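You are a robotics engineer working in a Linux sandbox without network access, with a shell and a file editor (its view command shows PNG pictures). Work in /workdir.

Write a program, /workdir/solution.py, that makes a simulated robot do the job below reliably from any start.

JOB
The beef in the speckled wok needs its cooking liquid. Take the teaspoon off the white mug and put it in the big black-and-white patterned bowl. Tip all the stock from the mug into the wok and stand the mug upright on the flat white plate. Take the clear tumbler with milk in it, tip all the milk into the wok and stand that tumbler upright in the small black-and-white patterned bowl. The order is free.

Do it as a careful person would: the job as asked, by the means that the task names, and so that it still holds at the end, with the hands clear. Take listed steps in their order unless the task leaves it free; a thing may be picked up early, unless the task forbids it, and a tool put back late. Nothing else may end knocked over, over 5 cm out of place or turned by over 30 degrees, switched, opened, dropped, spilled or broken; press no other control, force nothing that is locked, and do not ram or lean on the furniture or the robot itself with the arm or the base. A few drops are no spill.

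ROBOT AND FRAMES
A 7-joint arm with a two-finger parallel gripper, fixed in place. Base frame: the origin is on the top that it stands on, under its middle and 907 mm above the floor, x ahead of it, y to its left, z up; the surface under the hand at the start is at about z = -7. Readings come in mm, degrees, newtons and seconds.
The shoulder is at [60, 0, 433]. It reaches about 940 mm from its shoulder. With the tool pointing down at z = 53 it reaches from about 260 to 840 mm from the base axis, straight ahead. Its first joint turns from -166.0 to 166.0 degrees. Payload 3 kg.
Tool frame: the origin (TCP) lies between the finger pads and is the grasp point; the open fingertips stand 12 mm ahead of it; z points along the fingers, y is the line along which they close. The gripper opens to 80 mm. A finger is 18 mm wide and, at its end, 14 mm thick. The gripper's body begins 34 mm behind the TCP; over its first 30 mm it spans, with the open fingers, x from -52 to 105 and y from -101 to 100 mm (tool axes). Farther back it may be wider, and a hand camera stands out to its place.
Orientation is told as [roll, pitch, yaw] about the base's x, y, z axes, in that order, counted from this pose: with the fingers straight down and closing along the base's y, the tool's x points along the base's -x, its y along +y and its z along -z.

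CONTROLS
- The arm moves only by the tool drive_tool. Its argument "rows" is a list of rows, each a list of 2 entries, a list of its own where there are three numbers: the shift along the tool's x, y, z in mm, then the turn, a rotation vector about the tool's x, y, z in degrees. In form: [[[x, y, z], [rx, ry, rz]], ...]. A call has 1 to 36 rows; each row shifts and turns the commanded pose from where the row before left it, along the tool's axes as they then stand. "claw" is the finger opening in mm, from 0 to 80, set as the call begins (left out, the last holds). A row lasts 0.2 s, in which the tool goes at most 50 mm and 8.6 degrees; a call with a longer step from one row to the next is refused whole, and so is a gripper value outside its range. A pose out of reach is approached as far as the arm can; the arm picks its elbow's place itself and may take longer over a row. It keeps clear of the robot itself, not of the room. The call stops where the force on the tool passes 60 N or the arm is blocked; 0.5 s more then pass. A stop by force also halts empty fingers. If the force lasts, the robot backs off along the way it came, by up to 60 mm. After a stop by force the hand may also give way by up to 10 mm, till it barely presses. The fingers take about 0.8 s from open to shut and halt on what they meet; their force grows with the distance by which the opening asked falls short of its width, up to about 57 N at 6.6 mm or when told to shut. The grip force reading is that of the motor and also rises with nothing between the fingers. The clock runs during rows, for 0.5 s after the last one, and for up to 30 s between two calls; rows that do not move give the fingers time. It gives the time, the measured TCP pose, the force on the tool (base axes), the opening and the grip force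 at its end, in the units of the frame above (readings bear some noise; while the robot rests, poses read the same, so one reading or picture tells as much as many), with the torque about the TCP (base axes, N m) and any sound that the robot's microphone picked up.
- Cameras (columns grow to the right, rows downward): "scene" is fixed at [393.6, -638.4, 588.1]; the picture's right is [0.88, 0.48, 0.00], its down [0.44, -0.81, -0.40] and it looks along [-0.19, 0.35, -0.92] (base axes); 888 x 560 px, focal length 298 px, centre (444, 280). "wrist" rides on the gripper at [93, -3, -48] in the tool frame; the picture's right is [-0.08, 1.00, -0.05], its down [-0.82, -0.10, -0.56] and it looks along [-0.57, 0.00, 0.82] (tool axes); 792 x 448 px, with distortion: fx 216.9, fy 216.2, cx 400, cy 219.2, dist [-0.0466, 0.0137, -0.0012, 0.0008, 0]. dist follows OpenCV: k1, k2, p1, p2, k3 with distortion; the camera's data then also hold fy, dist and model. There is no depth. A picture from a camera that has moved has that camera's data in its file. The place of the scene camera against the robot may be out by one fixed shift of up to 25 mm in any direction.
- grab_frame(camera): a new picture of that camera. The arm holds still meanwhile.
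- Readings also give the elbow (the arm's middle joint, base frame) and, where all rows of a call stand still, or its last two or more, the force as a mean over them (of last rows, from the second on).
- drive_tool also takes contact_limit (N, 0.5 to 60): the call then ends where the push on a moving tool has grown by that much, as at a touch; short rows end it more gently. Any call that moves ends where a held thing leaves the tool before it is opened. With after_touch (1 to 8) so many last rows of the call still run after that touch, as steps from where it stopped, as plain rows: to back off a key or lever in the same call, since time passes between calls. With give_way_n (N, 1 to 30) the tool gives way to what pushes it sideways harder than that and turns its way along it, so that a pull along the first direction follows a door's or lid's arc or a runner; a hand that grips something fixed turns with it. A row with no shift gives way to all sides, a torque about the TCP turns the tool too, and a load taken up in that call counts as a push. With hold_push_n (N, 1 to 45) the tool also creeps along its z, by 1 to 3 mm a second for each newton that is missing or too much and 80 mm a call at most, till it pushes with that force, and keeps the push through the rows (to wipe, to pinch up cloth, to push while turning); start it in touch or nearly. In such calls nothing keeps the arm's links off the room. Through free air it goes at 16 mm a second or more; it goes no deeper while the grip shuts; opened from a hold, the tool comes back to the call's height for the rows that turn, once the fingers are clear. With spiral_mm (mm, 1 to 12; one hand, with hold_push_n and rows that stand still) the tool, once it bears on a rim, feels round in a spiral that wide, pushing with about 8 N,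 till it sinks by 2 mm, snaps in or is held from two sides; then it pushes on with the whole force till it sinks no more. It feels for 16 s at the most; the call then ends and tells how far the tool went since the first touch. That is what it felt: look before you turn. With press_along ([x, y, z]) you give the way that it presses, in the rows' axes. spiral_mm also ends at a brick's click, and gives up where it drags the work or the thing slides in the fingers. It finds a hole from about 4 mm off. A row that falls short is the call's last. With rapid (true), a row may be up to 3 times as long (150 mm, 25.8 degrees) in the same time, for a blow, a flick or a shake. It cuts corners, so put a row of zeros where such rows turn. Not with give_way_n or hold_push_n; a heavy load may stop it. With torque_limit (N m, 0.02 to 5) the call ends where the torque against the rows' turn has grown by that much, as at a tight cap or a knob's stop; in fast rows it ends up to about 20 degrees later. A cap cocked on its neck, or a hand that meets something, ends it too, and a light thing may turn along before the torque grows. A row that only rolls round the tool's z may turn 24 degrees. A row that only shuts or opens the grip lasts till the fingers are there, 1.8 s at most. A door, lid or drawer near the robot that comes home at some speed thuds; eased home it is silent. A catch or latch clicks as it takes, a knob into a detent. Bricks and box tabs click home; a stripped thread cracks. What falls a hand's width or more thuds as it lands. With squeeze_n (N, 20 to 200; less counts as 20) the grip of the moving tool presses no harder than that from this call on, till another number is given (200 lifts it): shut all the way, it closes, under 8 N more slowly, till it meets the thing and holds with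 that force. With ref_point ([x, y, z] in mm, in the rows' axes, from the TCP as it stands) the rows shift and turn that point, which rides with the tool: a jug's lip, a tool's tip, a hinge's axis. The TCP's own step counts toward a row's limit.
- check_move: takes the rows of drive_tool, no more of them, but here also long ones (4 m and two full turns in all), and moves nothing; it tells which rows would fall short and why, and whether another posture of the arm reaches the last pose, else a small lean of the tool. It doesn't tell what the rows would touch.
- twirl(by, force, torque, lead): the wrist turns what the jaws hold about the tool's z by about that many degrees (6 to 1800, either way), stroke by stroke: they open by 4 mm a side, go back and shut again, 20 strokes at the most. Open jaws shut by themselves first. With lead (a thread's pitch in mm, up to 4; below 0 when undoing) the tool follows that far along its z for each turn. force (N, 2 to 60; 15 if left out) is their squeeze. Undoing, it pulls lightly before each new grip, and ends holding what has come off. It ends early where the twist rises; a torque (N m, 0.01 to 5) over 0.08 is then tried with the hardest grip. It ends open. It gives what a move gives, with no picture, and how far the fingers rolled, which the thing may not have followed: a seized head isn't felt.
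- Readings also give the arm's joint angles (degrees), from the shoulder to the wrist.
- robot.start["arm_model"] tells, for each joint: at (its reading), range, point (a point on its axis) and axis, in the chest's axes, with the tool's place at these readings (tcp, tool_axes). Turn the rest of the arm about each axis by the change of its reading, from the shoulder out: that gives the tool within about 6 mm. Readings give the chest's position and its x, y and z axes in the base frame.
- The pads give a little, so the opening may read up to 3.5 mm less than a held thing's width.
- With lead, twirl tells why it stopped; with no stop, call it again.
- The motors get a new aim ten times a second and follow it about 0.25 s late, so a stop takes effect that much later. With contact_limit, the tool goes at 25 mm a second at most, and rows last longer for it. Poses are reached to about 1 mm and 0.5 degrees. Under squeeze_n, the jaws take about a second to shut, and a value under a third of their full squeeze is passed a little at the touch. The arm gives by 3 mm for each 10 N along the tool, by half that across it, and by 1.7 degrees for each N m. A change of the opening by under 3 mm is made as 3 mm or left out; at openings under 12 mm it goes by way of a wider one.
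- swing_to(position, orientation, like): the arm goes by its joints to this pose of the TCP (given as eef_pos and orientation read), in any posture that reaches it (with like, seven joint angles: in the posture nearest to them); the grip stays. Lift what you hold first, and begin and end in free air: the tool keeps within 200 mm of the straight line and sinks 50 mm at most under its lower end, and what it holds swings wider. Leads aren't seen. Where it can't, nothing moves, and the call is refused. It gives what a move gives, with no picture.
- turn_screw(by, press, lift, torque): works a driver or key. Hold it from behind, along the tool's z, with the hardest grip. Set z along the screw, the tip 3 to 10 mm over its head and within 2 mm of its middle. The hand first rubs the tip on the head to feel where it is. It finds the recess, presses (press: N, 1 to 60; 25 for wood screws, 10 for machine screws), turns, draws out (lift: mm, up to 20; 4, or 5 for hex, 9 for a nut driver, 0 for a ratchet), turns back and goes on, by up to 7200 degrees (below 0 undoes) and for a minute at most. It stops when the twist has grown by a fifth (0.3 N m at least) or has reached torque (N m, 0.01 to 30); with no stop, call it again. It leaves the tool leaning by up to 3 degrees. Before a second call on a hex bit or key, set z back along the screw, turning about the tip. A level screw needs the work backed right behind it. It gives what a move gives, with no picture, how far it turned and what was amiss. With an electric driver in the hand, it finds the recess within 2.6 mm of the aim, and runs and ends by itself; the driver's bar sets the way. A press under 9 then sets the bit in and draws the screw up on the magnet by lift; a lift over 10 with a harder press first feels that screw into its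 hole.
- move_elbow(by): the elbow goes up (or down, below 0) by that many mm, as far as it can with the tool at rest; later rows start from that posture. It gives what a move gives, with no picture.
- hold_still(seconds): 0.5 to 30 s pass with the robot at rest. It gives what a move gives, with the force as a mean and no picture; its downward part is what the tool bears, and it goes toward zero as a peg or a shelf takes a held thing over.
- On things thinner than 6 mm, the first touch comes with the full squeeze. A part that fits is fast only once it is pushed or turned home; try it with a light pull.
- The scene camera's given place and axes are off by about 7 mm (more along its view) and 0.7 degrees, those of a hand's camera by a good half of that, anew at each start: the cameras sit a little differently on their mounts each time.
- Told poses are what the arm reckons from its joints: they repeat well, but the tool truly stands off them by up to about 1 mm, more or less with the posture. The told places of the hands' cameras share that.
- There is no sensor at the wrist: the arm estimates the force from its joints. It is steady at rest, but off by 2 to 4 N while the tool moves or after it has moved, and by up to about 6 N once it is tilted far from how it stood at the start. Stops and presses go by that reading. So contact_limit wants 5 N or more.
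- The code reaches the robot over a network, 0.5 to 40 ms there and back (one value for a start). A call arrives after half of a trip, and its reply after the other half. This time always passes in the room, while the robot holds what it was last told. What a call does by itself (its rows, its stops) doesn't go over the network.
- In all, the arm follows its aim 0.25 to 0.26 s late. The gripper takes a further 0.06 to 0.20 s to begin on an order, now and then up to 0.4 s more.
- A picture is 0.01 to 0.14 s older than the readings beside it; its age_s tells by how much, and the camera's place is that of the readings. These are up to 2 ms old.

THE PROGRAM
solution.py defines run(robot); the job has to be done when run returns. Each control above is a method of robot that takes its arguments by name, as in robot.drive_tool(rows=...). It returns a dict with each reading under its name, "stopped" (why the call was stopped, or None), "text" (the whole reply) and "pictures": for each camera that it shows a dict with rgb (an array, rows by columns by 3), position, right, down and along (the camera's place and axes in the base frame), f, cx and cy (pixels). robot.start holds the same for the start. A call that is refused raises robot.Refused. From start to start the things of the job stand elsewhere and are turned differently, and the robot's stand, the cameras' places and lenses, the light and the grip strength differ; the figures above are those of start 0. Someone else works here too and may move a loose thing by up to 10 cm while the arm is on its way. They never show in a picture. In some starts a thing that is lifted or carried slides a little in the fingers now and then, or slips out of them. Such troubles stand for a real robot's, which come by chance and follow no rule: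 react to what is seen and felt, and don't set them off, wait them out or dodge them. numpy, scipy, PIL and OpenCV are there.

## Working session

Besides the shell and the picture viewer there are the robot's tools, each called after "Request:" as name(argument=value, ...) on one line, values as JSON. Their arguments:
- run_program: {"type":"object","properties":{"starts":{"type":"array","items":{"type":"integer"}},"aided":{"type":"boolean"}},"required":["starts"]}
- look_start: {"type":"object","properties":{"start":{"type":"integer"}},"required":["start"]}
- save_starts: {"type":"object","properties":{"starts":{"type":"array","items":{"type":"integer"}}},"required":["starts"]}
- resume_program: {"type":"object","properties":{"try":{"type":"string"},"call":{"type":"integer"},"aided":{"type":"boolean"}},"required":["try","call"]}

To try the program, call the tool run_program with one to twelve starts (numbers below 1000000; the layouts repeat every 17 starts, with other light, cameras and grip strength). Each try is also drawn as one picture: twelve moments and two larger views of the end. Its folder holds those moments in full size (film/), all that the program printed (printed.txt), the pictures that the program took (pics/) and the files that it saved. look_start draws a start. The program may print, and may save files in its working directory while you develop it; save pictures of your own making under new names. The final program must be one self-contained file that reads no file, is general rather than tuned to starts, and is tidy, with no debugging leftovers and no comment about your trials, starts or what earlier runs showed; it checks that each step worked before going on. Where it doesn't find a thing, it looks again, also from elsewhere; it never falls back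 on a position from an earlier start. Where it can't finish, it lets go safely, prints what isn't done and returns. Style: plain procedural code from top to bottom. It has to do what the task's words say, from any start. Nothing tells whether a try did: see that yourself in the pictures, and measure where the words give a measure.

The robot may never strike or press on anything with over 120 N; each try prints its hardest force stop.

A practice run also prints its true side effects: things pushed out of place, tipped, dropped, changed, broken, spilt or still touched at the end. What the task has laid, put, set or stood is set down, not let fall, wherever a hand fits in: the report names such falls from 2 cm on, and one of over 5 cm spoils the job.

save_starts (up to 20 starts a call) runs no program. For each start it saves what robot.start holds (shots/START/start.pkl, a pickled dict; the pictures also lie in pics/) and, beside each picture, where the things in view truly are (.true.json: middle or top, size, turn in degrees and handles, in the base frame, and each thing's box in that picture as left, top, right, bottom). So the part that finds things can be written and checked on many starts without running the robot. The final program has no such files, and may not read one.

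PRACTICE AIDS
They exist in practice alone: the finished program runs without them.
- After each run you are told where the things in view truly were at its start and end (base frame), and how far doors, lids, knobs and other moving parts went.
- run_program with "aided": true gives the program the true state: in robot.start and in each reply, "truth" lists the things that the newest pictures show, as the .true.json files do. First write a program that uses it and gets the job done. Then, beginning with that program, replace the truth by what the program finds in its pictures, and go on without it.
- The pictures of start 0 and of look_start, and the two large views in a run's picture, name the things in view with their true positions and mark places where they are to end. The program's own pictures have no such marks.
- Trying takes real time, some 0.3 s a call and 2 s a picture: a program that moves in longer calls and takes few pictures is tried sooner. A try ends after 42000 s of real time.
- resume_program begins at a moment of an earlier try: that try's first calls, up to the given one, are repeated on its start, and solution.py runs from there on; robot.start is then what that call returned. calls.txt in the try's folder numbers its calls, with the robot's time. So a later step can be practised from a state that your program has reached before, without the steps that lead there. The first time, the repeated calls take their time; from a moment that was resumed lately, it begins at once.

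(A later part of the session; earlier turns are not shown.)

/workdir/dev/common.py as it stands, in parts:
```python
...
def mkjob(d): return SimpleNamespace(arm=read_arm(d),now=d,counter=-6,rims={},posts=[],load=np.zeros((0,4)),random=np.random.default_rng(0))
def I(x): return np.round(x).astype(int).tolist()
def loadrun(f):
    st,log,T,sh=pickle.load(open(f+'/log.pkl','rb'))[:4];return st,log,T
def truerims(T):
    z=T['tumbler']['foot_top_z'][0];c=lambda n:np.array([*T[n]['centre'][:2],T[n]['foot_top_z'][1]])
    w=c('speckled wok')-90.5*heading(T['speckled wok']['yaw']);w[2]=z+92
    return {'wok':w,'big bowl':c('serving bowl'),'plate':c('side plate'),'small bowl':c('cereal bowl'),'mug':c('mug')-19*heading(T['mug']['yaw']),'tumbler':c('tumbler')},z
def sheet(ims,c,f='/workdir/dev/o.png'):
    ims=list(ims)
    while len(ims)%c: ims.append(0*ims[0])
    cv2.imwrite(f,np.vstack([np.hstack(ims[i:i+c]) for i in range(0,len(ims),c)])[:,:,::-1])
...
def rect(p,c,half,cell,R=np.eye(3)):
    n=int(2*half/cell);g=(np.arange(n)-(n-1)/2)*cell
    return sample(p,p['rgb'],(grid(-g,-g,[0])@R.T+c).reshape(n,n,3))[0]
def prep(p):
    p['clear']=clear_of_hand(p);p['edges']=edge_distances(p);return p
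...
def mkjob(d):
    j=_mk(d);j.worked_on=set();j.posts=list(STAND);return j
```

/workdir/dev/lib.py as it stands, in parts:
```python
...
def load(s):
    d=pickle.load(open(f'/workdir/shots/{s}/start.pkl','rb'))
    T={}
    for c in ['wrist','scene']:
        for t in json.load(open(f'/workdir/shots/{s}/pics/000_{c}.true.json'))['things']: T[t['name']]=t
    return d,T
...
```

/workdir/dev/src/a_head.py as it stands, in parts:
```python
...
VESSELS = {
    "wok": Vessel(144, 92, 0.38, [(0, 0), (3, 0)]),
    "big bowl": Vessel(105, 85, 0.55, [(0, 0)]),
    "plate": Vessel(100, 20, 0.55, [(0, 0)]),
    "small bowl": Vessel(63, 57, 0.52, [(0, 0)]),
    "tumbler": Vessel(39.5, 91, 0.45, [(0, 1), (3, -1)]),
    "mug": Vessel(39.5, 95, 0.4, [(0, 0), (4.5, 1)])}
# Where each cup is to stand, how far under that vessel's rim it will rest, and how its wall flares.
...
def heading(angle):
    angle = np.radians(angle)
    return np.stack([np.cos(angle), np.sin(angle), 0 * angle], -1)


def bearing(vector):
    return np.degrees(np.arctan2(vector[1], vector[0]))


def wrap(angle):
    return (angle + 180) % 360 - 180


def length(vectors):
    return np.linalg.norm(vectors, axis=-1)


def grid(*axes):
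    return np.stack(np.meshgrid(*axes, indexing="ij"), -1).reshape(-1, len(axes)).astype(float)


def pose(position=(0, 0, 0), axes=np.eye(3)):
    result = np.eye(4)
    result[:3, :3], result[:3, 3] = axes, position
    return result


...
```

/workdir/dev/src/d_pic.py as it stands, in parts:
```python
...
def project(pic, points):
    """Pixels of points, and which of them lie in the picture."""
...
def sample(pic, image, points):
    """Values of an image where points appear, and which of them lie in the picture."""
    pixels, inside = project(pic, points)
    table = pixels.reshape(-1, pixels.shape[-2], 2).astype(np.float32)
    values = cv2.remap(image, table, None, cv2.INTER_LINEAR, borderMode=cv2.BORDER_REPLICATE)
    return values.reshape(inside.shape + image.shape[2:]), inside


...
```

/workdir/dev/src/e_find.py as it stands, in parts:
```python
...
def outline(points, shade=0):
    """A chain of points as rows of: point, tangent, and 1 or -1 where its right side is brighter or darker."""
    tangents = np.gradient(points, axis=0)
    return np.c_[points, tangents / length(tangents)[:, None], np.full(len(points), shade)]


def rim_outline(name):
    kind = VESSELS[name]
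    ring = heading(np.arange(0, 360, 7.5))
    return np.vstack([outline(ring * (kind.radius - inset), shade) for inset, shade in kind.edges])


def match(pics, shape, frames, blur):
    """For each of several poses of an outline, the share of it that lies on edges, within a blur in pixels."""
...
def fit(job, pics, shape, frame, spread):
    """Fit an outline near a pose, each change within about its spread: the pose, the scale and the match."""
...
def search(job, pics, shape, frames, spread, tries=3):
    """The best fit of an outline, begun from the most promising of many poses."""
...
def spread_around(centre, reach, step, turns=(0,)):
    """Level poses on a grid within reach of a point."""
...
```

```bash
cd /workdir/dev && cat src/e_find.py src/f_job.py
```

```text
# ---------------------------------------------------------------- finding things

def outline(points, shade=0):
    """A chain of points as rows of: point, tangent, and 1 or -1 where its right side is brighter or darker."""
    tangents = np.gradient(points, axis=0)
    return np.c_[points, tangents / length(tangents)[:, None], np.full(len(points), shade)]


def rim_outline(name):
    kind = VESSELS[name]
    ring = heading(np.arange(0, 360, 7.5))
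    return np.vstack([outline(ring * (kind.radius - inset), shade) for inset, shade in kind.edges])


def match(pics, shape, frames, blur):
    """For each of several poses of an outline, the share of it that lies on edges, within a blur in pixels."""
    points = shape[:, :3] @ frames[:, :3, :3].transpose(0, 2, 1) + frames[:, None, :3, 3]
    ahead = points + shape[:, 3:6] @ frames[:, :3, :3].transpose(0, 2, 1)
    nearness = np.exp(-0.5 * (np.arange(256) / 4 / blur) ** 2)
    total, count = 0, 0.2 * len(shape)
    for pic in pics:
        pixels, seen = project(pic, points)
        tangent = project(pic, ahead)[0] - pixels
        right = np.rint(np.degrees(np.arctan2(tangent[..., 1], tangent[..., 0])) / 22.5).astype(int) + 4
        column, row = np.moveaxis(np.rint(pixels).astype(int), -1, 0) * seen
        brighter, across, darker = (nearness[pic["edges"][(right + by) % 16, row, column]] for by in (0, 4, 8))
        seen &= pic["clear"][row, column] > 0
        total += (seen * (np.maximum(brighter * (shape[:, 6] >= 0), darker * (shape[:, 6] <= 0)) - 0.7 * across)).sum(1)
        count += seen.sum(1)
    return total / count


def varied(frame, changes):
    """A pose changed by rows of: shift along and turn about its own x, y and z, and growth in percent."""
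    frames = np.tile(np.eye(4), (len(changes), 1, 1))
    frames[:, :3, 3] = changes[:, :3]
    frames[:, :3, :3] = Rotation.from_rotvec(changes[:, 3:6], degrees=True).as_matrix()
    frames[:, :3, :3] *= 1 + changes[:, 6, None, None] / 100
    return frame @ frames


def fit(job, pics, shape, frame, spread):
    """Fit an outline near a pose, each change within about its spread: the pose, the scale and the match."""
    changes = job.random.normal(size=(700, 7))
    for blur in (3, 2.2, 1.6, 1.2, 1, 1, 1):
        scores = match(pics, shape, varied(frame, changes * spread), blur)
        best = changes[np.argsort(0.006 * (changes[:, np.nonzero(spread)[0]] ** 2).sum(1) - scores)[:24]]
        changes = best[job.random.integers(12, size=200)]
        changes += job.random.normal(size=(200, len(best))) @ (best - best.mean(0)) / 6
    fitted = varied(frame, best.mean(0)[None] * spread)
    scale = length(fitted[0, :3, 0])
    return pose(fitted[0, :3, 3], fitted[0, :3, :3] / scale), scale, match(pics, shape, fitted, 1.2)[0]


def search(job, pics, shape, frames, spread, tries=3):
    """The best fit of an outline, begun from the most promising of many poses."""
    scores = match(pics, shape[::2], frames, 3.5)
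    fits = []
    for _ in range(tries):
        frame = frames[scores.argmax()]
        fits.append(fit(job, pics, shape, frame, spread))
        scores[np.abs((frames - frame) * [40, 0, 0, 1]).max((1, 2)) < 14] = -1
    return max(fits, key=lambda found: found[2])


def spoon_outline():
    places = np.r_[-70, -69, -67, np.arange(-64, 67, 4.5), 68.5, 70]
    side = np.c_[places, np.interp(places, *SPOON[:, :2].T), np.interp(places, *SPOON[:, ::2].T)]
    return np.vstack([outline(side), outline(side * [1, -1, 1])])


def spread_around(centre, reach, step, turns=(0,)):
    """Level poses on a grid within reach of a point."""
    offsets = grid(*[np.arange(-(reach // step), reach // step + 1) * step] * 2, [0])
    frames = np.array([pose(centre, turn(UP, angle)) for angle in turns])
    shifts = np.zeros((len(offsets), 1, 4, 4))
    shifts[:, 0, :3, 3] = offsets
    return (frames + shifts[length(offsets) <= reach]).reshape(-1, 4, 4)


def find_rim(job, name, pics, centre, reach, rise=0):
    """Look for a vessel within reach of a point and clear of the others; if it shows, note where it is."""
    kind = VESSELS[name]
    frames = spread_around(centre, reach, 8)
    for other in job.rims.keys() - job.worked_on - {name}:
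        apart = length((frames[:, :3, 3] - job.rims[other].centre)[:, :2])
        frames = frames[apart >= min(0.7 * (job.rims[other].radius + kind.radius), apart.max())]
    frame, scale, score = search(job, pics, rim_outline(name), frames, [5, 5, rise, 0, 0, 0, 3], 1 + reach // 100)
    TRACE("rim", name, reach, frame[:3, 3], "%.3f %.2f" % (scale, score))
    if score >= kind.least:
        job.rims[name] = SimpleNamespace(centre=frame[:3, 3], radius=scale * kind.radius)
    return score >= kind.least


def drift_of(job, name, pic):
    """Find a vessel again in a picture and tell how far it is from where it was."""
    before = job.rims[name].centre
    if not (find_rim(job, name, [pic], before, 0) or find_rim(job, name, [pic], before, 140)):
        raise Trouble(f"the {name} is not to be seen")
    return length(job.rims[name].centre - before)


# ---------------------------------------------------------------- looking round

# Places to look down from, in the hob's axes: x, y, z, direction and lean of the fingers.
LOOKOUTS = [(250, 400, 240, -55, 28), (430, 340, 240, -45, 35), (330, 160, 220, -55, 32),
            (200, 220, 260, -70, 25), (460, 240, 250, -40, 38), (360, 450, 270, -50, 30)]


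def lookouts(job, first):
    return [job.hob @ pose(place[:3], leaning(*place[3:])) for place in LOOKOUTS[first:first + 3]]


def get_clear(job):
    """Calibrate the wrist camera, find out how the room lies, and draw the arm away from the hood."""
    pics = job.now["pictures"]
    job.camera = np.linalg.inv(tool_pose(job.now)) @ camera_pose(pics["wrist"])
    job.camera_shift, _ = camera_shift([calibrated(job, pics["wrist"])])
    job.hob_pics = [calibrated(job, pics["wrist"]), pics["scene"]]
    job.hob, _ = find_hob(job, job.hob_pics)
    swing_straight(job, way_out(job))


def survey(job):
    """Find all the vessels and the height of the counter from several places."""
    job.rims, job.worked_on = {}, set()
    job.posts = STAND + [(placed(job.hob, [400, 200, 130]), 420)]
    for first in (0, 3, 0):
        places = lookouts(job, first)
        begin_best(job, [places])
        pics = [look(job)]
        for place in places[1:]:
            move(job, [place], 45)
            pics.append(look(job))
        job.hob, _ = find_hob(job, job.hob_pics + pics)
        for name, kind in VESSELS.items():
            if name not in job.rims:
                find_rim(job, name, pics, placed(job.hob, [370, 220, kind.height]), 480, rise=6)
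        if len(job.rims) == len(VESSELS):
            break
    else:
        raise Trouble("I cannot find the " + " or the ".join(VESSELS.keys() - job.rims.keys()))
    job.counter = job.hob[2, 3] = np.median([rim.centre[2] - VESSELS[name].height for name, rim in job.rims.items()])
    for name, rim in job.rims.items():
        rim.centre[2] = (rim.centre[2] + job.counter + VESSELS[name].height * rim.radius / VESSELS[name].radius) / 2
    job.posts = STAND


def outward(job, point):
    return bearing(point - job.arm.points[0])


def palm_height(lean):
    """How far the lower edge of the palm lies over the TCP."""
    return heading(lean) @ [34, -21, 0]


def viewpoint(grip):
    """Where the camera has a clear view of what is to be gripped."""
    return raised(grip @ pose([-15, 0, -55]), 25)


def holding(job):
    return job.now["opening"] > 1.2 and job.now["gripper_force"] > 8


# ---------------------------------------------------------------- the teaspoon

def find_spoon(job, pic):
    frames = spread_around(job.rims["mug"].centre, 30, 5, range(0, 360, 6))
    spoon, scale, score = search(job, [pic], spoon_outline(), frames, [4, 3, 0, 0, 0, 4, 2], 5)
    TRACE("spoon", spoon[:3, 3], int(bearing(spoon[:3, 0])), "%.3f %.2f" % (scale, score))
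    if score < 0.45:
        raise Trouble("the teaspoon is not to be seen")
    return spoon


def take_spoon(job):
    """Grip the spoon across its bowl and lift it; give its pose in the tool's axes."""
    job.worked_on = {"mug"}
    centre = job.rims["mug"].centre
    begin_best(job, [[viewpoint(pose(centre, leaning(outward(job, centre) + by, 35)))] for by in (-20, 0, 20)], [4, 2, 0])
    for _ in range(4):
        pic = look(job)
        drift_of(job, "mug", pic)
        spoon = find_spoon(job, pic)
        holds = [pose([-48, 0, 10.5], leaning(0, lean)) for lean in (45, 37, 28)]
        hold = holds[begin_best(job, [[raised(spoon @ hold, 45), spoon @ hold, raised(spoon @ hold, 60)] for hold in holds], [0, 4, 14])]
        pic = look(job)
        if drift_of(job, "mug", pic) > 10:
            continue
        spoon = find_spoon(job, pic)
        if not drive(job, [spoon @ hold], claw=50, contact_limit=8):
            raise Trouble("the fingers met something")
        look(job)
        set_claw(job, 0)
        move(job, [raised(spoon @ hold, 60)], 12)
        if not holding(job):
            raise Trouble("the teaspoon slipped")
        return np.linalg.inv(hold)


def spoon_in_hand(job, pic, held):
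    """The spoon's pose in the tool's axes as it shows now, since it may turn or slide between the pads."""
    pivot = np.linalg.inv(held)[:3, 3]
    shape = spoon_outline() - np.r_[pivot, 0, 0, 0, 0]
    frame, _, score = fit(job, [pic], shape, pic["tool"] @ held @ pose(pivot), [3, 1, 2, 0, 8, 4, 0])
    now = np.linalg.inv(pic["tool"]) @ frame @ pose(-pivot)
    TRACE("in hand", "%.2f" % score, (np.linalg.inv(pic["tool"] @ held @ pose(pivot)) @ frame)[:3, 3], Rotation.from_matrix((np.linalg.inv(held) @ now)[:3, :3]).as_rotvec(degrees=True))
    return now if score > 0.4 else held


def laying_pose(job, held, direction):
    """Where the tool holds the spoon aslant in the big bowl, its free end on the bottom."""
    bowl = job.rims["big bowl"]
    ends = placed(held, [[-70, 0, 6], [-47, 0, 0], [70, 0, -2]])
    for lean in range(45, 9, -1):
        tool = pose(bowl.centre - heading(direction) * 0.63 * bowl.radius + UP * (5 - palm_height(lean)),
                    leaning(direction, lean))
        if placed(tool, ends)[:, 2].min() < job.counter + 16:
            break
    return tool


def move_spoon(job):
    held = take_spoon(job)
    held = spoon_in_hand(job, look(job), held)
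    job.worked_on = {"big bowl"}
    job.load = np.c_[placed(held, SPOON[::3] * [1, 0, 1]), np.full(len(SPOON[::3]), 12)]
    for _ in range(4):
        directions = outward(job, job.rims["big bowl"].centre) + np.array([0, -20, 20, -40, 40])
        lays = [laying_pose(job, held, direction) for direction in directions]
        paths = [[pose(lay[:3, 3] + UP * 105, leaning(direction, 35)), raised(lay, 35), lay]
                 for lay, direction in zip(lays, directions)]
        number = begin_best(job, paths, [0, 1, 1, 2, 2])
        pic = look(job)
        if drift_of(job, "big bowl", pic) < 15:
            break
    held = spoon_in_hand(job, pic, held)
    lay = laying_pose(job, held, directions[number])
    move(job, [raised(lay, 35), raised(lay, 15)], 20, 5)
    drive(job, [lay], 3, contact_limit=6)
    look(job)
    set_claw(job, job.now["opening"] + 8)
    job.load = np.zeros((0, 4))
    move(job, [raised(lay, 35), paths[number][0]], 20)
    look(job)


# ---------------------------------------------------------------- the cups

# Stages of pouring: the cup's tilt, the height of its lip over the wok's rim, the share done of its turn to the mouth.
POURING = [(0, 123, 0.6), (55, 93, 0.8), (75, 68, 0.9), (95, 50, 1), (115, 58, 1)]


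def pouring_poses(job, name, direction, mouth):
    """Poses of a cup, which was lifted facing a direction, that tip it over the wok towards mouth."""
    spot = job.rims["wok"].centre - heading(mouth) * 25 + job.hob[:3, 1] * 15
    return np.array([pose(spot + UP * height, turn(UP, direction + (mouth - direction) * share) @ turn(Y, tilt))
                     @ pose(-X * job.rims[name].radius) for tilt, height, share in POURING])


def at_carrying_height(job, cup):
    return raised(cup, job.rims["wok"].centre[2] + POURING[0][1] - cup[2, 3])


def mouths(job):
    return bearing(job.hob[:3, 0]) + np.array([-170, -140, 70])


def take_cup(job, name):
    """Pinch a cup's rim in a way that also lets it be poured, and lift it; give its pose in the tool's axes."""
    job.worked_on = {name}
    for _ in range(5):
        rim = job.rims[name]
        options, paths, costs = [], [], []
        for side, by, lean in product((1, -1), (-40, -20, 0, 20), (25, 35)):
            direction = outward(job, rim.centre) + by
            if name == "mug" and abs(wrap(direction + 90 * side - job.handle)) < 50:
                continue
            cup = pose(rim.centre, turn(UP, direction))
            pinch = pose([0, side * (rim.radius - 2.5), 5 - palm_height(lean)],
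                         turn(X, -side * CUPS[name].flare) @ leaning(0, lean))
            for mouth in mouths(job):
                options.append((direction, pinch))
                paths.append([viewpoint(cup @ pinch), cup @ pinch, at_carrying_height(job, cup) @ pinch,
                              *pouring_poses(job, name, direction, mouth) @ pinch])
                costs.append(0.8 * (lean - 25))
        direction, pinch = options[begin_best(job, paths, costs)]
        if drift_of(job, name, look(job)) > 15:
            continue
        grip = pose(job.rims[name].centre, turn(UP, direction)) @ pinch
        move(job, [raised(grip, 24 - pinch[2, 3])], 15, claw=32)
        if not drive(job, [grip], contact_limit=8) or drift_of(job, name, look(job)) > 5:
            move(job, [raised(grip, 45), viewpoint(grip)], 15)
            continue
        set_claw(job, 0)
        move(job, [raised(grip, 25)], 8)
        if not holding(job):
            raise Trouble(f"the {name} slipped")
        return np.linalg.inv(pinch)
    raise Trouble(f"I cannot get hold of the {name}")


def cup_in_hand(job, name, pic, held):
    """The cup's pose in the tool's axes as it shows now; what it hides is then left out of the picture."""
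    radius, height = job.rims[name].radius, VESSELS[name].height
    pivot = np.linalg.inv(held)[:3, 3]
    shape = rim_outline(name)
    shape[:, :3] = shape[:, :3] * radius / VESSELS[name].radius - pivot
    frame, _, score = fit(job, [pic], shape, pic["tool"] @ held @ pose(pivot), [4, 1, 3, 3, 6, 0, 0])
    TRACE("in hand", "%.2f" % score, (np.linalg.inv(pic["tool"] @ held @ pose(pivot)) @ frame)[:3, 3], Rotation.from_matrix((np.linalg.inv(pic["tool"] @ held) @ frame)[:3, :3]).as_rotvec(degrees=True))
    ring = heading(np.arange(0, 360, 20)) * (radius + 3)
    corners = project(pic, placed(pic["tool"] @ held, np.vstack([ring, ring - UP * height])))[0]
    cv2.fillConvexPoly(pic["clear"], cv2.convexHull(corners.astype(np.int32)), 0)
    return held


def pour(job, name, held):
    job.worked_on = {name, "wok"}
    held = cup_in_hand(job, name, look(job), held)
    cup = tool_pose(job.now) @ held
    direction = bearing(cup[:3, 0])
    move(job, [at_carrying_height(job, cup) @ np.linalg.inv(held)], 20)
    plans = [pouring_poses(job, name, direction, mouth) @ np.linalg.inv(held) for mouth in mouths(job)]
    mouth = mouths(job)[begin_best(job, plans, [0, 0, 0], may_swing=False)]
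    pic = look(job)
    held = cup_in_hand(job, name, pic, held)
    drift_of(job, "wok", pic)
    stages = pouring_poses(job, name, direction, mouth) @ np.linalg.inv(held)
    move(job, stages[:2], 25, 6)
    move(job, stages[2:], 12, 3.2)
    job.now = job.robot.hold_still(seconds=2)
    held = cup_in_hand(job, name, look(job), held)
    move(job, stages[1::-1], 35, 8)
    return held


def stand_cup(job, name, held):
    stand = CUPS[name].stand
    job.worked_on = {name, stand}
    tall = job.rims[name].centre[2] - job.counter
    job.load = np.c_[placed(held, grid([-15, 15], [-15, 15], [-20, 22 - tall])), np.full(8, 24)]
    pinch = np.linalg.inv(held)

    def resting(direction):
        return pose(job.rims[stand].centre + UP * (tall - CUPS[name].sunk), turn(UP, direction))

    for _ in range(4):
        directions = outward(job, job.rims[stand].centre) + np.arange(-90, 31, 15)
        aside = pose([-45, -0.5 * pinch[1, 3], 0])
        paths = [[at_carrying_height(job, cup) @ aside @ pinch, raised(cup, CUPS[name].sunk + 35) @ pinch,
                  raised(cup, -5) @ pinch] for cup in map(resting, directions)]
        direction = directions[begin_best(job, paths, np.zeros(len(paths)))]
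        pic = look(job)
        held = cup_in_hand(job, name, pic, held)
        if drift_of(job, stand, pic) < 15:
            break
    rest = resting(direction) @ np.linalg.inv(held)
    move(job, [raised(rest, CUPS[name].sunk + 35), raised(rest, 12)], 20)
    if drive(job, [raised(rest, -10)], 2, contact_limit=6):
        raise Trouble("nothing bears the cup")
    job.rims[name].centre = (tool_pose(job.now) @ held)[:3, 3]
    set_claw(job, 26)
    job.load = np.zeros((0, 4))
    move(job, [raised(rest, 45), viewpoint(rest)], 15)
    drift_of(job, name, look(job))


def move_cup(job, name):
    held = take_cup(job, name)
    held = pour(job, name, held)
    stand_cup(job, name, held)


def run(robot):
    job = SimpleNamespace(robot=robot, arm=read_arm(robot.start), now=robot.start, counter=-6, rims={}, posts=STAND,
                          worked_on=set(), load=np.zeros((0, 4)), camera_shift=np.zeros(3),
                          random=np.random.default_rng(0))
    get_clear(job)
    survey(job)
    job.handle = outward(job, job.rims["mug"].centre) + 210
    move_spoon(job)
    move_cup(job, "tumbler")
    move_cup(job, "mug")
```

```bash
cd /workdir/dev && cat wrap.py common.py pics.py build.sh lib.py; ls
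```

```text
import pickle,traceback
np.set_printoptions(precision=1,suppress=True,linewidth=200)
_L=[];_P=[];_T={}
def TRACE(*a): _L.append('    '+' '.join(str(x) for x in a))
class _Robot:
    def __init__(s,r): s.r=r;s.start=r.start;s.Refused=r.Refused;s.last={};s.note(r.start)
    def note(s,o):
        for t in o.get('truth',[]):
            _T[t['name']]=t
            if t['name'] in('teaspoon','mug','tumbler','side plate','serving bowl','cereal bowl','speckled wok'):
                v=np.array([*t['centre'],t['yaw'],t['tilt']])
                if t['name'] not in s.last or np.abs(v-s.last[t['name']]).max()>1.5: s.last[t['name']]=v;_L.append('  TRUE %s %s'%(t['name'],v.astype(int)))
    def __getattr__(s,n):
        def f(**k):
            try: o=getattr(s.r,n)(**k)
            except s.r.Refused as e: _L.append('REFUSED %s %s'%(n,e));raise
            if n=='grab_frame': _L.append('pic %d'%len(_P))
            else: _L.append('%.1f %s %s %s q%s F%s op %s/%s %s %s'%(o['time'],n[:5],' '.join('%s=%s'%(a,len(b) if a=='rows' else b) for a,b in k.items() if a not in('position','orientation','like')),np.array(o['eef_pos']),np.round(o['joint angles']).astype(int),np.array(o['wrist_force']),o['opening'],o['gripper_force'],o['stopped'] or '',' '.join('%s:%s'%(a,b) for a,b in o.items() if a not in s.start and a not in('stopped','text','truth') and 'mean' not in a)))
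            s.note(o);return o
        return f
_look=look
def look(job):
    p=_look(job);_P.append({**{k:v for k,v in p.items() if k not in('edges','clear')},'truth':dict(_T)});return p
_run=run
def run(robot):
    try: _run(_Robot(robot))
    except Exception: print(traceback.format_exc()[-400:])
    open('trace.txt','w').write('\n'.join(_L)+'\n');pickle.dump((robot.start,_P,_T,0),open('log.pkl','wb'))
from lib import *
import glob,time,sys,os
exec(compile(''.join(open(f).read() for f in sorted(glob.glob('/workdir/dev/src/*.py'))),'/workdir/solution.py','exec'))
np.set_printoptions(precision=0,suppress=True,linewidth=220)
def mkjob(d): return SimpleNamespace(arm=read_arm(d),now=d,counter=-6,rims={},posts=[],load=np.zeros((0,4)),random=np.random.default_rng(0))
def I(x): return np.round(x).astype(int).tolist()
def loadrun(f):
    st,log,T,sh=pickle.load(open(f+'/log.pkl','rb'))[:4];return st,log,T
def truerims(T):
    z=T['tumbler']['foot_top_z'][0];c=lambda n:np.array([*T[n]['centre'][:2],T[n]['foot_top_z'][1]])
    w=c('speckled wok')-90.5*heading(T['speckled wok']['yaw']);w[2]=z+92
    return {'wok':w,'big bowl':c('serving bowl'),'plate':c('side plate'),'small bowl':c('cereal bowl'),'mug':c('mug')-19*heading(T['mug']['yaw']),'tumbler':c('tumbler')},z
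def sheet(ims,c,f='/workdir/dev/o.png'):
    ims=list(ims)
    while len(ims)%c: ims.append(0*ims[0])
    cv2.imwrite(f,np.vstack([np.hstack(ims[i:i+c]) for i in range(0,len(ims),c)])[:,:,::-1])
def label(im,t):
    im=np.ascontiguousarray(im);cv2.putText(im,str(t),(4,18),0,.6,(255,0,0),2);return im
def rect(p,c,half,cell,R=np.eye(3)):
    n=int(2*half/cell);g=(np.arange(n)-(n-1)/2)*cell
    return sample(p,p['rgb'],(grid(-g,-g,[0])@R.T+c).reshape(n,n,3))[0]
def prep(p):
    p['clear']=clear_of_hand(p);p['edges']=edge_distances(p);return p
def TRACE(*a): print(*a)
_mk=mkjob
def mkjob(d):
    j=_mk(d);j.worked_on=set();j.posts=list(STAND);return j
from common import *
ims=[]
for a in sys.argv[1:]:
    f,idx=a.split(':');r,s=f.split('/');log=loadrun(f'/workdir/runs/{int(r):03d}_start{s}')[1]
    for i in idx.split(','): ims.append(label(cv2.resize(log[int(i)]['rgb'],(528,299),interpolation=cv2.INTER_AREA),f'{s}-{int(i)%len(log)}'))
sheet(ims,3)
#!/bin/sh
cd /workdir/dev; cat src/*.py "$@" > ../solution.py; python -m py_compile ../solution.py && wc -l ../solution.py; rm -rf ../__pycache__
import json,pickle,cv2,numpy as np
def load(s):
    d=pickle.load(open(f'/workdir/shots/{s}/start.pkl','rb'))
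    T={}
    for c in ['wrist','scene']:
        for t in json.load(open(f'/workdir/shots/{s}/pics/000_{c}.true.json'))['things']: T[t['name']]=t
    return d,T
def ray(p,uv):
    uv=np.array(uv,float).reshape(-1,1,2)
    K=np.array([[p['f'],0,p['cx']],[0,p.get('fy',p['f']),p['cy']],[0,0,1]])
    n=cv2.undistortPointsIter(uv,K,np.array(p.get('dist',np.zeros(5)),float),None,None,(3,50,1e-9)).reshape(-1,2)
    return np.squeeze(n[:,:1]*p['right']+n[:,1:]*p['down']+np.array(p['along']))
def onplane(p,uv,n,c):
    r=ray(p,uv);o=np.array(p['position']);return o+r*(c-o@n)/(r@n)
def onz(p,uv,z): return onplane(p,uv,np.array([0,0,1.]),z)
def pk(f): return list(pickle.load(open(f,'rb'))[0]['pictures'].values())[0]
base.py
build.sh
common.py
e1.py
e2.py
e3.py
e4.py
e5.py
e6.py
hob.py
hobs.npy
kitchen.json
lib.py
mont.py
o.png
o1.png
pics.py
room.py
sc0.png
sc1.png
sc2.png
sc3.png
sc4.png
shifts.npy
show.py
src
study.py
t1.py
t10.py
t11.py
t12.py
t2.py
t3.py
t4.py
t5.py
t6.py
t7.py
t8.py
t9.py
wrap.py
x1.py
zoom.py
```

```bash
cd /workdir/dev; cut -c1-260 ../runs/013_start13/trace.txt; python pics.py 13/12:3 13/13:3,4,5,6 13/14:3
```

```text
  TRUE teaspoon [ 262 -794  101  153    3]
  TRUE serving bowl [ 686 -640   42  133    0]
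  TRUE mug [ 246 -785   47  153    0]
  TRUE speckled wok [  33 -575   58   78    0]
  TRUE side plate [ 449 -758   10  140    0]
  TRUE tumbler [ 345 -631   46  144    0]
  TRUE cereal bowl [ 458 -434   29  119    0]
2.3 swing  [535.6 -53.  329.8] q[-22  -1  16 135   0  52 -41] F[0.2 1.6 0.9] op 80.1/0.1  
    best 0 of 1 ease 25 cost 0 [   6.7   26.8  -55.7  140.3   -8.5    7.5 -115.5]
5.2 swing  [ 383.9 -435.9  233.7] q[   5   26  -55  140  -12    8 -113] F[1.6 2.1 3.4] op 80.1/0.2  
pic 0
6.8 drive rows=5 [ 472.9 -603.6  234.4] q[ -25   44  -33  104   -8   10 -128] F[-0.5  0.9  1.8] op 80.1/0.1  joints allow a turn about the tool's z of:[300.0, -110.0]
pic 1
8.5 drive rows=5 [ 273.9 -664.4  213.8] q[ -46   40  -27  112  -10    4 -134] F[0.4 1.4 0.7] op 80.1/0.0  joints allow a turn about the tool's z of:[310.0, -110.0]
pic 2
    rim wok 480 [  16.3 -664.4   95.1] 0.982 0.56
    rim big bowl 480 [ 688.  -638.    84.2] 1.003 0.74
    rim plate 480 [ 450.6 -757.5   19.7] 0.996 0.81
    rim small bowl 480 [ 457.5 -434.6   57.6] 0.984 0.76
    rim tumbler 480 [ 346.4 -631.5   90.7] 1.023 0.70
    rim mug 480 [ 264.4 -794.7   94. ] 1.013 0.55
    best 0 of 3 ease 14 cost 4 None
11.9 drive rows=3 [ 268.8 -751.   156.9] q[ -58   57  -20   90   -8    5 -141] F[0.  0.6 1.1] op 80.1/0.0  joints allow a turn about the tool's z of:[310.0, -100.0]
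pic 3
    rim mug 0 [ 264.9 -794.3   95. ] 1.004 0.47
    spoon [ 262.6 -794.1   95. ] -27 1.000 0.58
    best 0 of 3 ease 15 cost 0 [-82.7  59.    0.4  75.1  68.2  38.5  71.1]
18.0 swing  [ 220.1 -772.7  150.8] q[-82  59  -1  75  70  39  71] F[-0.2  0.2  2.7] op 80.1/0.1  
pic 4
    rim mug 0 [ 263.9 -793.8   95. ] 1.003 0.48
    spoon [ 261.5 -793.6   95. ] -27 0.990 0.60
20.6 drive rows=2 claw=50 contact_limit=8 [ 218.1 -771.   104.6] q[-82  65   0  71  71  38  68] F[ 0.5 -0.4  2.5] op 50.1/0.1  joints allow a turn about the tool's z of:[50.0, -330.0]
pic 5
22.0 drive rows=2 claw=0 [ 218.1 -770.9  104.7] q[-82  65   0  71  71  38  68] F[ 0.2 -2.1  1.5] op 27.2/48.0  joints allow a turn about the tool's z of:[50.0, -330.0]
23.7 drive rows=6 [ 220.2 -772.   165.3] q[-81  57  -2  76  69  40  72] F[ 0.5 -1.5  1.1] op 27.2/48.2  joints allow a turn about the tool's z of:[40.0, -340.0]
  TRUE teaspoon [ 264 -795  161  152    3]
pic 6
    in hand 0.50 [ 0.5 -0.4 -1. ] [0.  7.  0.6]
    best 1 of 5 ease 25 cost 1 [ -46.7   61.6    3.    70.   -43.5   20.  -123. ]
27.4 swing  [ 659.2 -335.5  133.3] q[-32  46   2 100  31  26   0] F[-1.7 -2.2  1.1] op 27.2/47.6  
  TRUE teaspoon [ 654 -304   95  -78   51]
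REFUSED swing_to it found no way there; nothing moved
REFUSED swing_to it found no way there; nothing moved
REFUSED swing_to it found no way there; nothing moved
REFUSED swing_to it found no way there; nothing moved
```

View /workdir/dev/o.png

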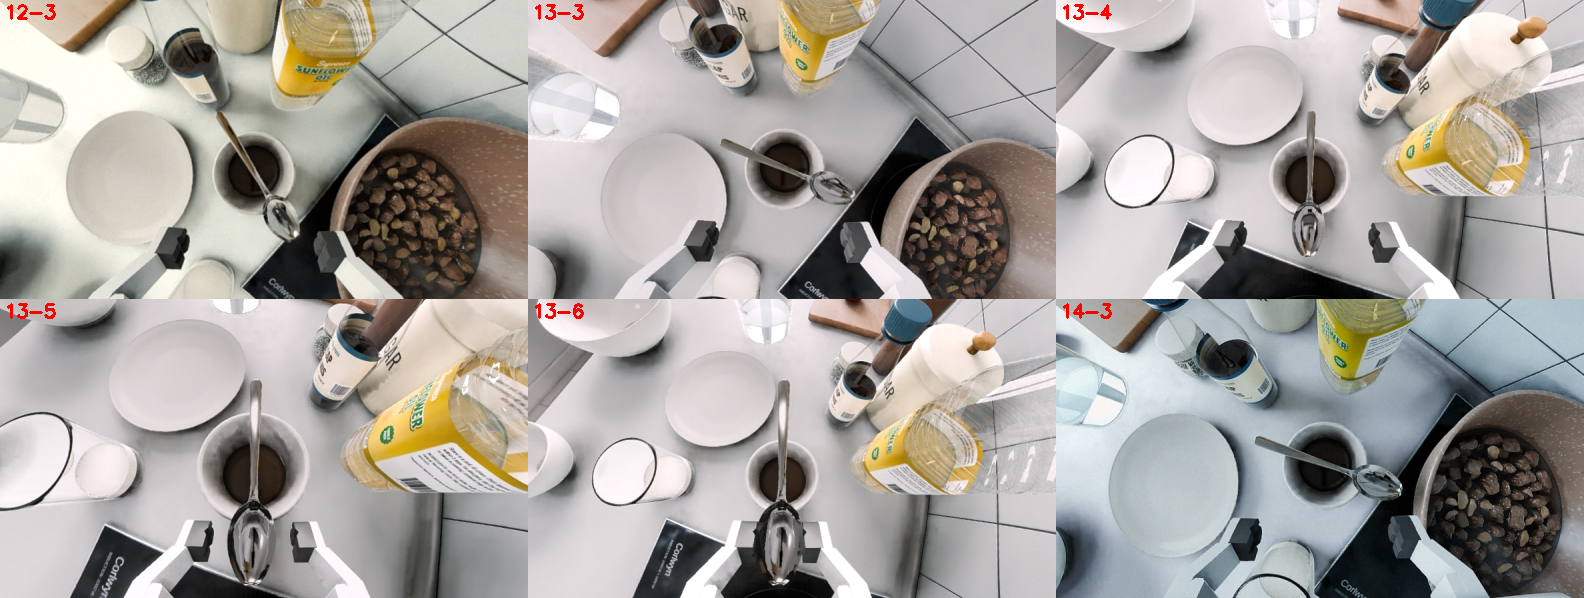

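```bash
cd /workdir/dev && python -c "
from common import *
d,T=load(13);print(d['arm_model']['range']);print(d['arm_model']['at']);print(np.array(d['arm_model']['point']));print(d['arm_model']['axis'],d['arm_model']['tcp'])
H=np.load('hobs.npy')
for s in range(34):
    d,T=load(s)
    try: R,z=truerims(T)
    except Exception as e: print(s,'missing',e);continue
    sh=np.array([60,0,0]);m=R['mug']-sh
    print(s,'mug',I(length(m[:2])),'spoon rel',I(wrap(T['teaspoon']['yaw']+180-bearing(m))),'handle rel',I(wrap(T['mug']['yaw']+180-bearing(m))),'in hob',I(wrap(T['teaspoon']['yaw']+180-bearing(H[s][:3,0]))),'bowl',I(length((R['big bowl']-sh)[:2])),'plate',I(length((R['plate']-sh)[:2])),'tumb',I(length((R['tumbler']-sh)[:2])),'small',I(length((R['small bowl']-sh)[:2])),'wok',I(length((R['wok']-sh)[:2])))
"; python -c "
import pickle
d=pickle.load(open('/workdir/runs/013_start13/log.pkl','rb'))
print(d[0].keys());print(d[0]['text'][:1500])"
```

```text
[[-164.0, 164.0], [-99.0, 99.0], [-164.0, 164.0], [6.0, 174.0], [-164.0, 164.0], [-33.0, 179.0], [-209.0, 119.0]]
[-40.78, -5.01, -0.07, 132.95, -0.01, 52.05, -40.83]
[[  60.    0.    0.]
 [  60.    0.    0.]
 [  39.   18.  315.]
 [ 101.  -36.  322.]
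 [ 369. -267.  151.]
 [ 369. -267.  151.]
 [ 435. -324.   44.]]
[[0.0, 0.0, 1.0], [0.6532, 0.7572, 0.0], [-0.0661, 0.0571, 0.9962], [0.6541, 0.7564, 0.0001], [0.5966, -0.5158, -0.6148], [0.654, 0.7565, 0.0], [0.0001, -0.0001, -1.0]] [435.3, -324.6, -56.0]
0 mug 797 spoon rel 9 handle rel 9 in hob -19 bowl 856 plate 845 tumb 683 small 516 wok 654
1 mug 748 spoon rel 32 handle rel 32 in hob 5 bowl 862 plate 831 tumb 640 small 497 wok 615
2 mug 776 spoon rel 40 handle rel 40 in hob 12 bowl 862 plate 814 tumb 645 small 548 wok 648
3 mug 786 spoon rel 22 handle rel 22 in hob -6 bowl 820 plate 855 tumb 665 small 547 wok 621
4 mug 782 spoon rel 17 handle rel 17 in hob -12 bowl 852 plate 822 tumb 648 small 591 wok 633
5 mug 822 spoon rel 22 handle rel 22 in hob -11 bowl 898 plate 874 tumb 698 small 554 wok 643
6 mug 772 spoon rel 36 handle rel 36 in hob 6 bowl 772 plate 859 tumb 663 small 483 wok 625
7 mug 806 spoon rel 37 handle rel 37 in hob 8 bowl 888 plate 852 tumb 682 small 637 wok 668
8 mug 742 spoon rel 37 handle rel 37 in hob 8 bowl 845 plate 797 tumb 640 small 414 wok 577
9 mug 769 spoon rel 24 handle rel 24 in hob -4 bowl 882 plate 860 tumb 696 small 560 wok 651
10 mug 739 spoon rel 15 handle rel 15 in hob -10 bowl 887 plate 824 tumb 651 small 691 wok 620
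11 mug 781 spoon rel 24 handle rel 25 in hob -6 bowl 851 plate 857 tumb 690 small 583 wok 642
12 mug 771 spoon rel 12 handle rel 12 in hob -17 bowl 872 plate 839 tumb 643 small 663 wok 649
13 mug 819 spoon rel 49 handle rel 49 in hob 17 bowl 895 plate 852 tumb 692 small 589 wok 665
14 mug 742 spoon rel 50 handle rel 50 in hob 19 bowl 890 plate 819 tumb 636 small 493 wok 632
15 mug 755 spoon rel 28 handle rel 28 in hob -3 bowl 856 plate 837 tumb 641 small 613 wok 622
16 mug 817 spoon rel 25 handle rel 25 in hob -11 bowl 882 plate 847 tumb 690 small 521 wok 660
17 mug 797 spoon rel 9 handle rel 9 in hob -21 bowl 856 plate 845 tumb 683 small 516 wok 654
18 mug 748 spoon rel 32 handle rel 32 in hob 6 bowl 862 plate 831 tumb 640 small 497 wok 615
19 mug 776 spoon rel 40 handle rel 40 in hob 10 bowl 862 plate 814 tumb 645 small 548 wok 648
20 mug 786 spoon rel 22 handle rel 22 in hob -8 bowl 820 plate 855 tumb 665 small 547 wok 621
21 mug 782 spoon rel 17 handle rel 17 in hob -14 bowl 852 plate 822 tumb 648 small 591 wok 633
22 mug 822 spoon rel 22 handle rel 22 in hob -9 bowl 898 plate 874 tumb 697 small 554 wok 643
23 mug 772 spoon rel 36 handle rel 36 in hob 6 bowl 772 plate 859 tumb 663 small 483 wok 625
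24 mug 806 spoon rel 37 handle rel 37 in hob 11 bowl 888 plate 852 tumb 682 small 637 wok 668
25 mug 742 spoon rel 37 handle rel 37 in hob 11 bowl 845 plate 797 tumb 640 small 414 wok 577
26 mug 769 spoon rel 24 handle rel 24 in hob -4 bowl 882 plate 860 tumb 696 small 560 wok 651
27 mug 739 spoon rel 14 handle rel 15 in hob -11 bowl 887 plate 824 tumb 651 small 691 wok 620
28 mug 781 spoon rel 24 handle rel 25 in hob -6 bowl 851 plate 857 tumb 690 small 583 wok 642
29 mug 771 spoon rel 12 handle rel 12 in hob -17 bowl 872 plate 839 tumb 643 small 663 wok 649
30 mug 819 spoon rel 49 handle rel 49 in hob 18 bowl 895 plate 852 tumb 692 small 589 wok 665
31 mug 742 spoon rel 50 handle rel 50 in hob 17 bowl 890 plate 819 tumb 636 small 493 wok 632
32 mug 755 spoon rel 28 handle rel 28 in hob 0 bowl 856 plate 837 tumb 641 small 613 wok 622
33 mug 817 spoon rel 25 handle rel 25 in hob -6 bowl 882 plate 847 tumb 690 small 521 wok 660
dict_keys(['stopped', 'text', 'time', 'eef_pos', 'orientation', 'wrist_force', 'wrist_torque', 'opening', 'gripper_force', 'joint angles', 'elbow', 'chest position', 'chest axes', 'truth', 'pictures', 'arm_model'])
time: 0.0
eef_pos: [435.4, -324.6, 377.0]
orientation: [0.0, 0.0, 0.0]
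wrist_force: [0.0, 0.0, 0.0]
wrist_torque: [0.0, 0.0, 0.0]
opening: 80.1
gripper_force: 0.0
joint angles: [-40.8, -5.0, -0.1, 133.0, 0.0, 52.0, -40.8]
elbow: [101.1, -35.9, 755.0]
chest position: [-0.0, -0.1, 432.9]
chest axes: [[1.0, 0.0, 0.0], [0.0, 1.0, 0.0], [0.0, 0.0, 1.0]]
```

```bash
cd /workdir/dev && cat > t13.py <<'E'
from common import *
ims=[]
for s,i in [(12,3),(13,3),(14,3),(15,3),(13,5),(13,6)]:
    st,log,T=loadrun(f'/workdir/runs/013_start{s}');p=prep(log[i]);R,z=truerims(log[0]['truth']);c=R['mug']
    im=rect(p,c,60,0.4)
    e=sample(p,(p['edges'].min(0)==0).astype(np.float32),(grid(*[-(np.arange(300)-149.5)*.4]*2,[0])+c).reshape(300,300,3))[0]
    im2=im.copy();im2[e>.55]=[255,0,0]
    ims+= [np.vstack([im,im2])]
    job=mkjob(st);fr,sc,score=fit(job,[p],rim_outline('mug'),pose(c),[5,5,0,0,0,0,3])
    ring=heading(np.arange(0,360,7.5))
    print(s,i,'%.3f %.2f'%(sc,score))
    for sh in(1,-1): print('  ',sh,[int(100*match([p],outline(ring*r,sh),fr[None],1.2)[0]) for r in np.arange(32,42.1,1)])
sheet(ims,6)
E
python t13.py
```

```text
12 3 1.018 0.38
   1 [16, 10, 8, 28, 43, 26, 4, 0, 6, 12, 10]
   -1 [-2, -2, -2, -2, 0, 7, 24, 32, 28, 12, 1]
13 3 1.003 0.47
   1 [16, 14, 21, 38, 40, 25, 6, 0, 0, 0, 0]
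   -1 [0, 0, 0, 0, 4, 14, 30, 45, 37, 18, 2]
14 3 1.012 0.38
   1 [15, 12, 14, 32, 44, 29, 8, 0, 0, 7, 7]
   -1 [-2, -1, 0, 0, 0, 5, 24, 39, 32, 11, 0]
15 3 1.014 0.39
   1 [14, 10, 11, 29, 47, 28, 4, 0, 2, 5, 0]
   -1 [-1, -1, 0, 0, 0, 7, 24, 37, 31, 9, 0]
13 5 1.009 0.48
   1 [7, 4, 4, 28, 39, 20, 25, 16, 10, 0, -1]
   -1 [0, 0, -1, -1, -1, 2, 22, 40, 38, 13, 0]
13 6 1.001 0.49
   1 [23, 21, 29, 40, 42, 24, 5, -1, -1, 0, 0]
   -1 [0, -1, -1, -1, 0, 13, 34, 52, 46, 18, 3]
```

View /workdir/dev/o.png

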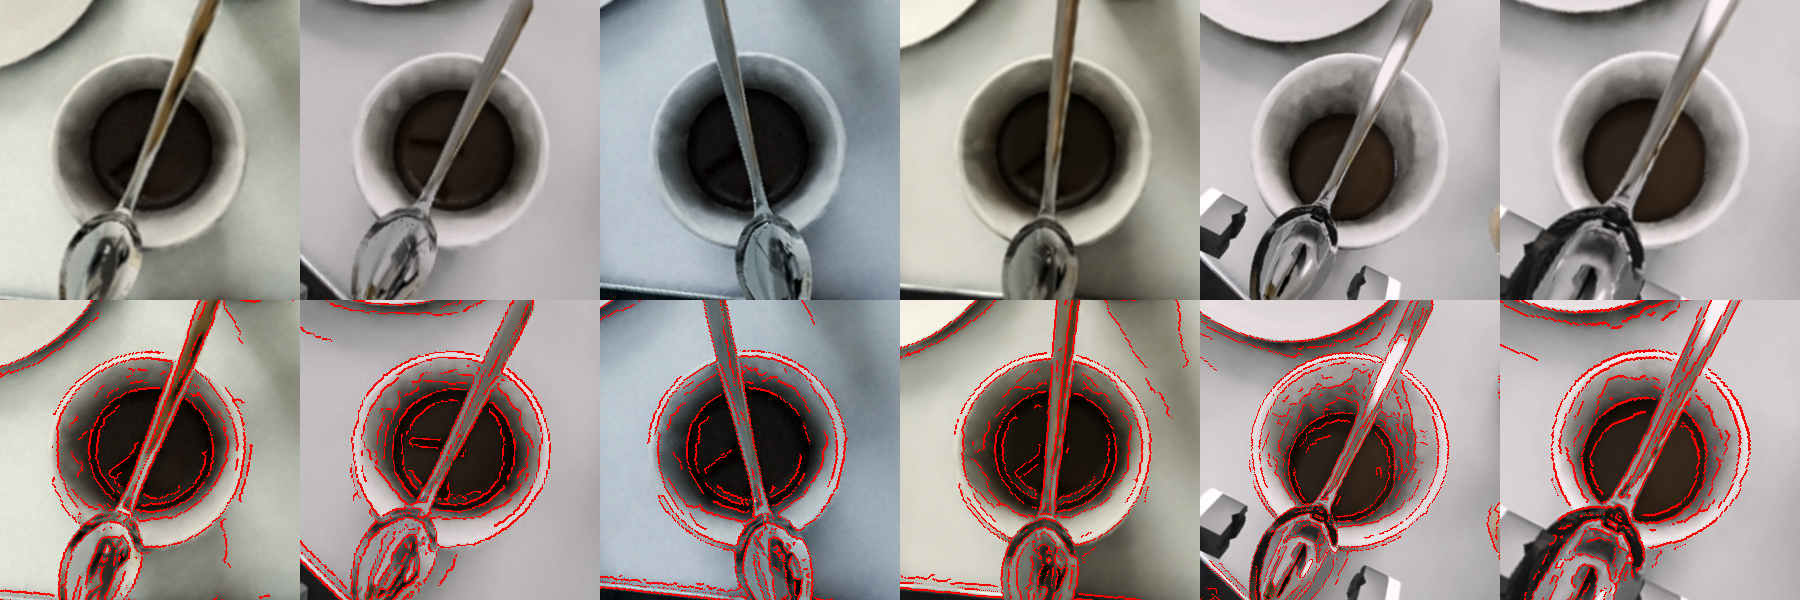

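```bash
cd /workdir/dev && sed -i 's/"mug": Vessel(39.5, 95, 0.4, \[(0, 0), (4.5, 1)\])/"mug": Vessel(39.5, 95, 0.36, [(0, 0), (3.6, 1)])/' src/a_head.py && cat > t14.py <<'E'
from common import *
for r,s,idx in [(12,s,(3,4,5)) for s in range(12)]+[(13,s,(3,)) for s in range(12,16)]:
    st,log,T=loadrun(f'/workdir/runs/0{r}_start{s}');R,z=truerims(log[2]['truth'] if 'truth' in log[2] else T);job=mkjob(st);out=[]
    for ps in [[prep(p) for p in log[:3]]]+[[prep(log[i])] for i in idx]:
      for n in('mug',):
        c=R[n]
        if not project(ps[0],c)[1] and len(ps)==1: continue
        fr,sc,score=fit(job,ps,rim_outline(n),pose(c),[5,5,0,0,0,0,3])
        F=spread_around(c,140,8);F=F[length(F[:,:3,3]-c)>35]
        for o in R:
            if o!=n: F=F[length((F[:,:3,3]-R[o])[:,:2])>.7*(VESSELS[o].radius+40)]
        f2,_,s2=search(job,ps,rim_outline(n),F,[5,5,0,0,0,0,3],3)
        out.append('d%d e%.1f %.2f/%.2f'%(length(ps[0]['position']-c),length(fr[:3,3]-c),score,s2))
    print(s,' | '.join(out))
E
python t14.py
```

```text
0 d350 e1.0 0.55/0.23 | d168 e1.1 0.53/0.21 | d227 e2.0 0.54/0.22 | d303 e2.1 0.43/0.23
1 d354 e2.0 0.53/0.23 | d172 e1.4 0.54/0.19 | d230 e2.6 0.49/0.24 | d294 e3.0 0.51/0.31
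2 d356 e0.9 0.56/0.19 | d178 e0.3 0.53/0.24 | d247 e1.2 0.57/0.23 | d298 e1.0 0.51/0.25
3 d374 e1.8 0.55/0.20 | d160 e1.0 0.53/0.22 | d227 e2.4 0.61/0.26 | d315 e1.3 0.48/0.26
4 d365 e1.6 0.40/0.18 | d164 e0.3 0.56/0.26 | d257 e2.4 0.50/0.26 | d312 e2.4 0.35/0.39
5 d381 e1.2 0.53/0.28 | d159 e0.7 0.58/0.28 | d232 e1.0 0.54/0.27 | d306 e1.1 0.46/0.21
6 d347 e1.5 0.50/0.21 | d161 e1.2 0.55/0.23 | d227 e2.8 0.58/0.27 | d316 e2.8 0.50/0.35
7 d363 e0.6 0.44/0.34 | d160 e1.3 0.58/0.27 | d233 e0.4 0.51/0.18 | d290 e4.6 0.48/0.25
8 d361 e1.1 0.46/0.31 | d164 e1.2 0.47/0.19 | d227 e2.2 0.42/0.18 | d286 e1.1 0.54/0.29
9 d347 e1.3 0.54/0.16 | d165 e1.3 0.54/0.23 | d213 e0.4 0.54/0.24 | d287 e1.0 0.47/0.22
10 d357 e1.2 0.45/0.20 | d165 e0.8 0.62/0.33 | d233 e1.6 0.51/0.30 | d321 e2.8 0.45/0.28
11 d344 e1.5 0.49/0.19 | d166 e0.4 0.59/0.20 | d219 e2.4 0.52/0.22 | d307 e2.9 0.43/0.31
12 d405 e0.8 0.53/0.23 | d152 e1.3 0.44/0.22
13 d389 e1.9 0.58/0.24 | d152 e1.0 0.55/0.27
14 d412 e1.9 0.55/0.18 | d159 e1.9 0.48/0.25
15 d413 e1.2 0.60/0.28 | d154 e0.8 0.49/0.28
```

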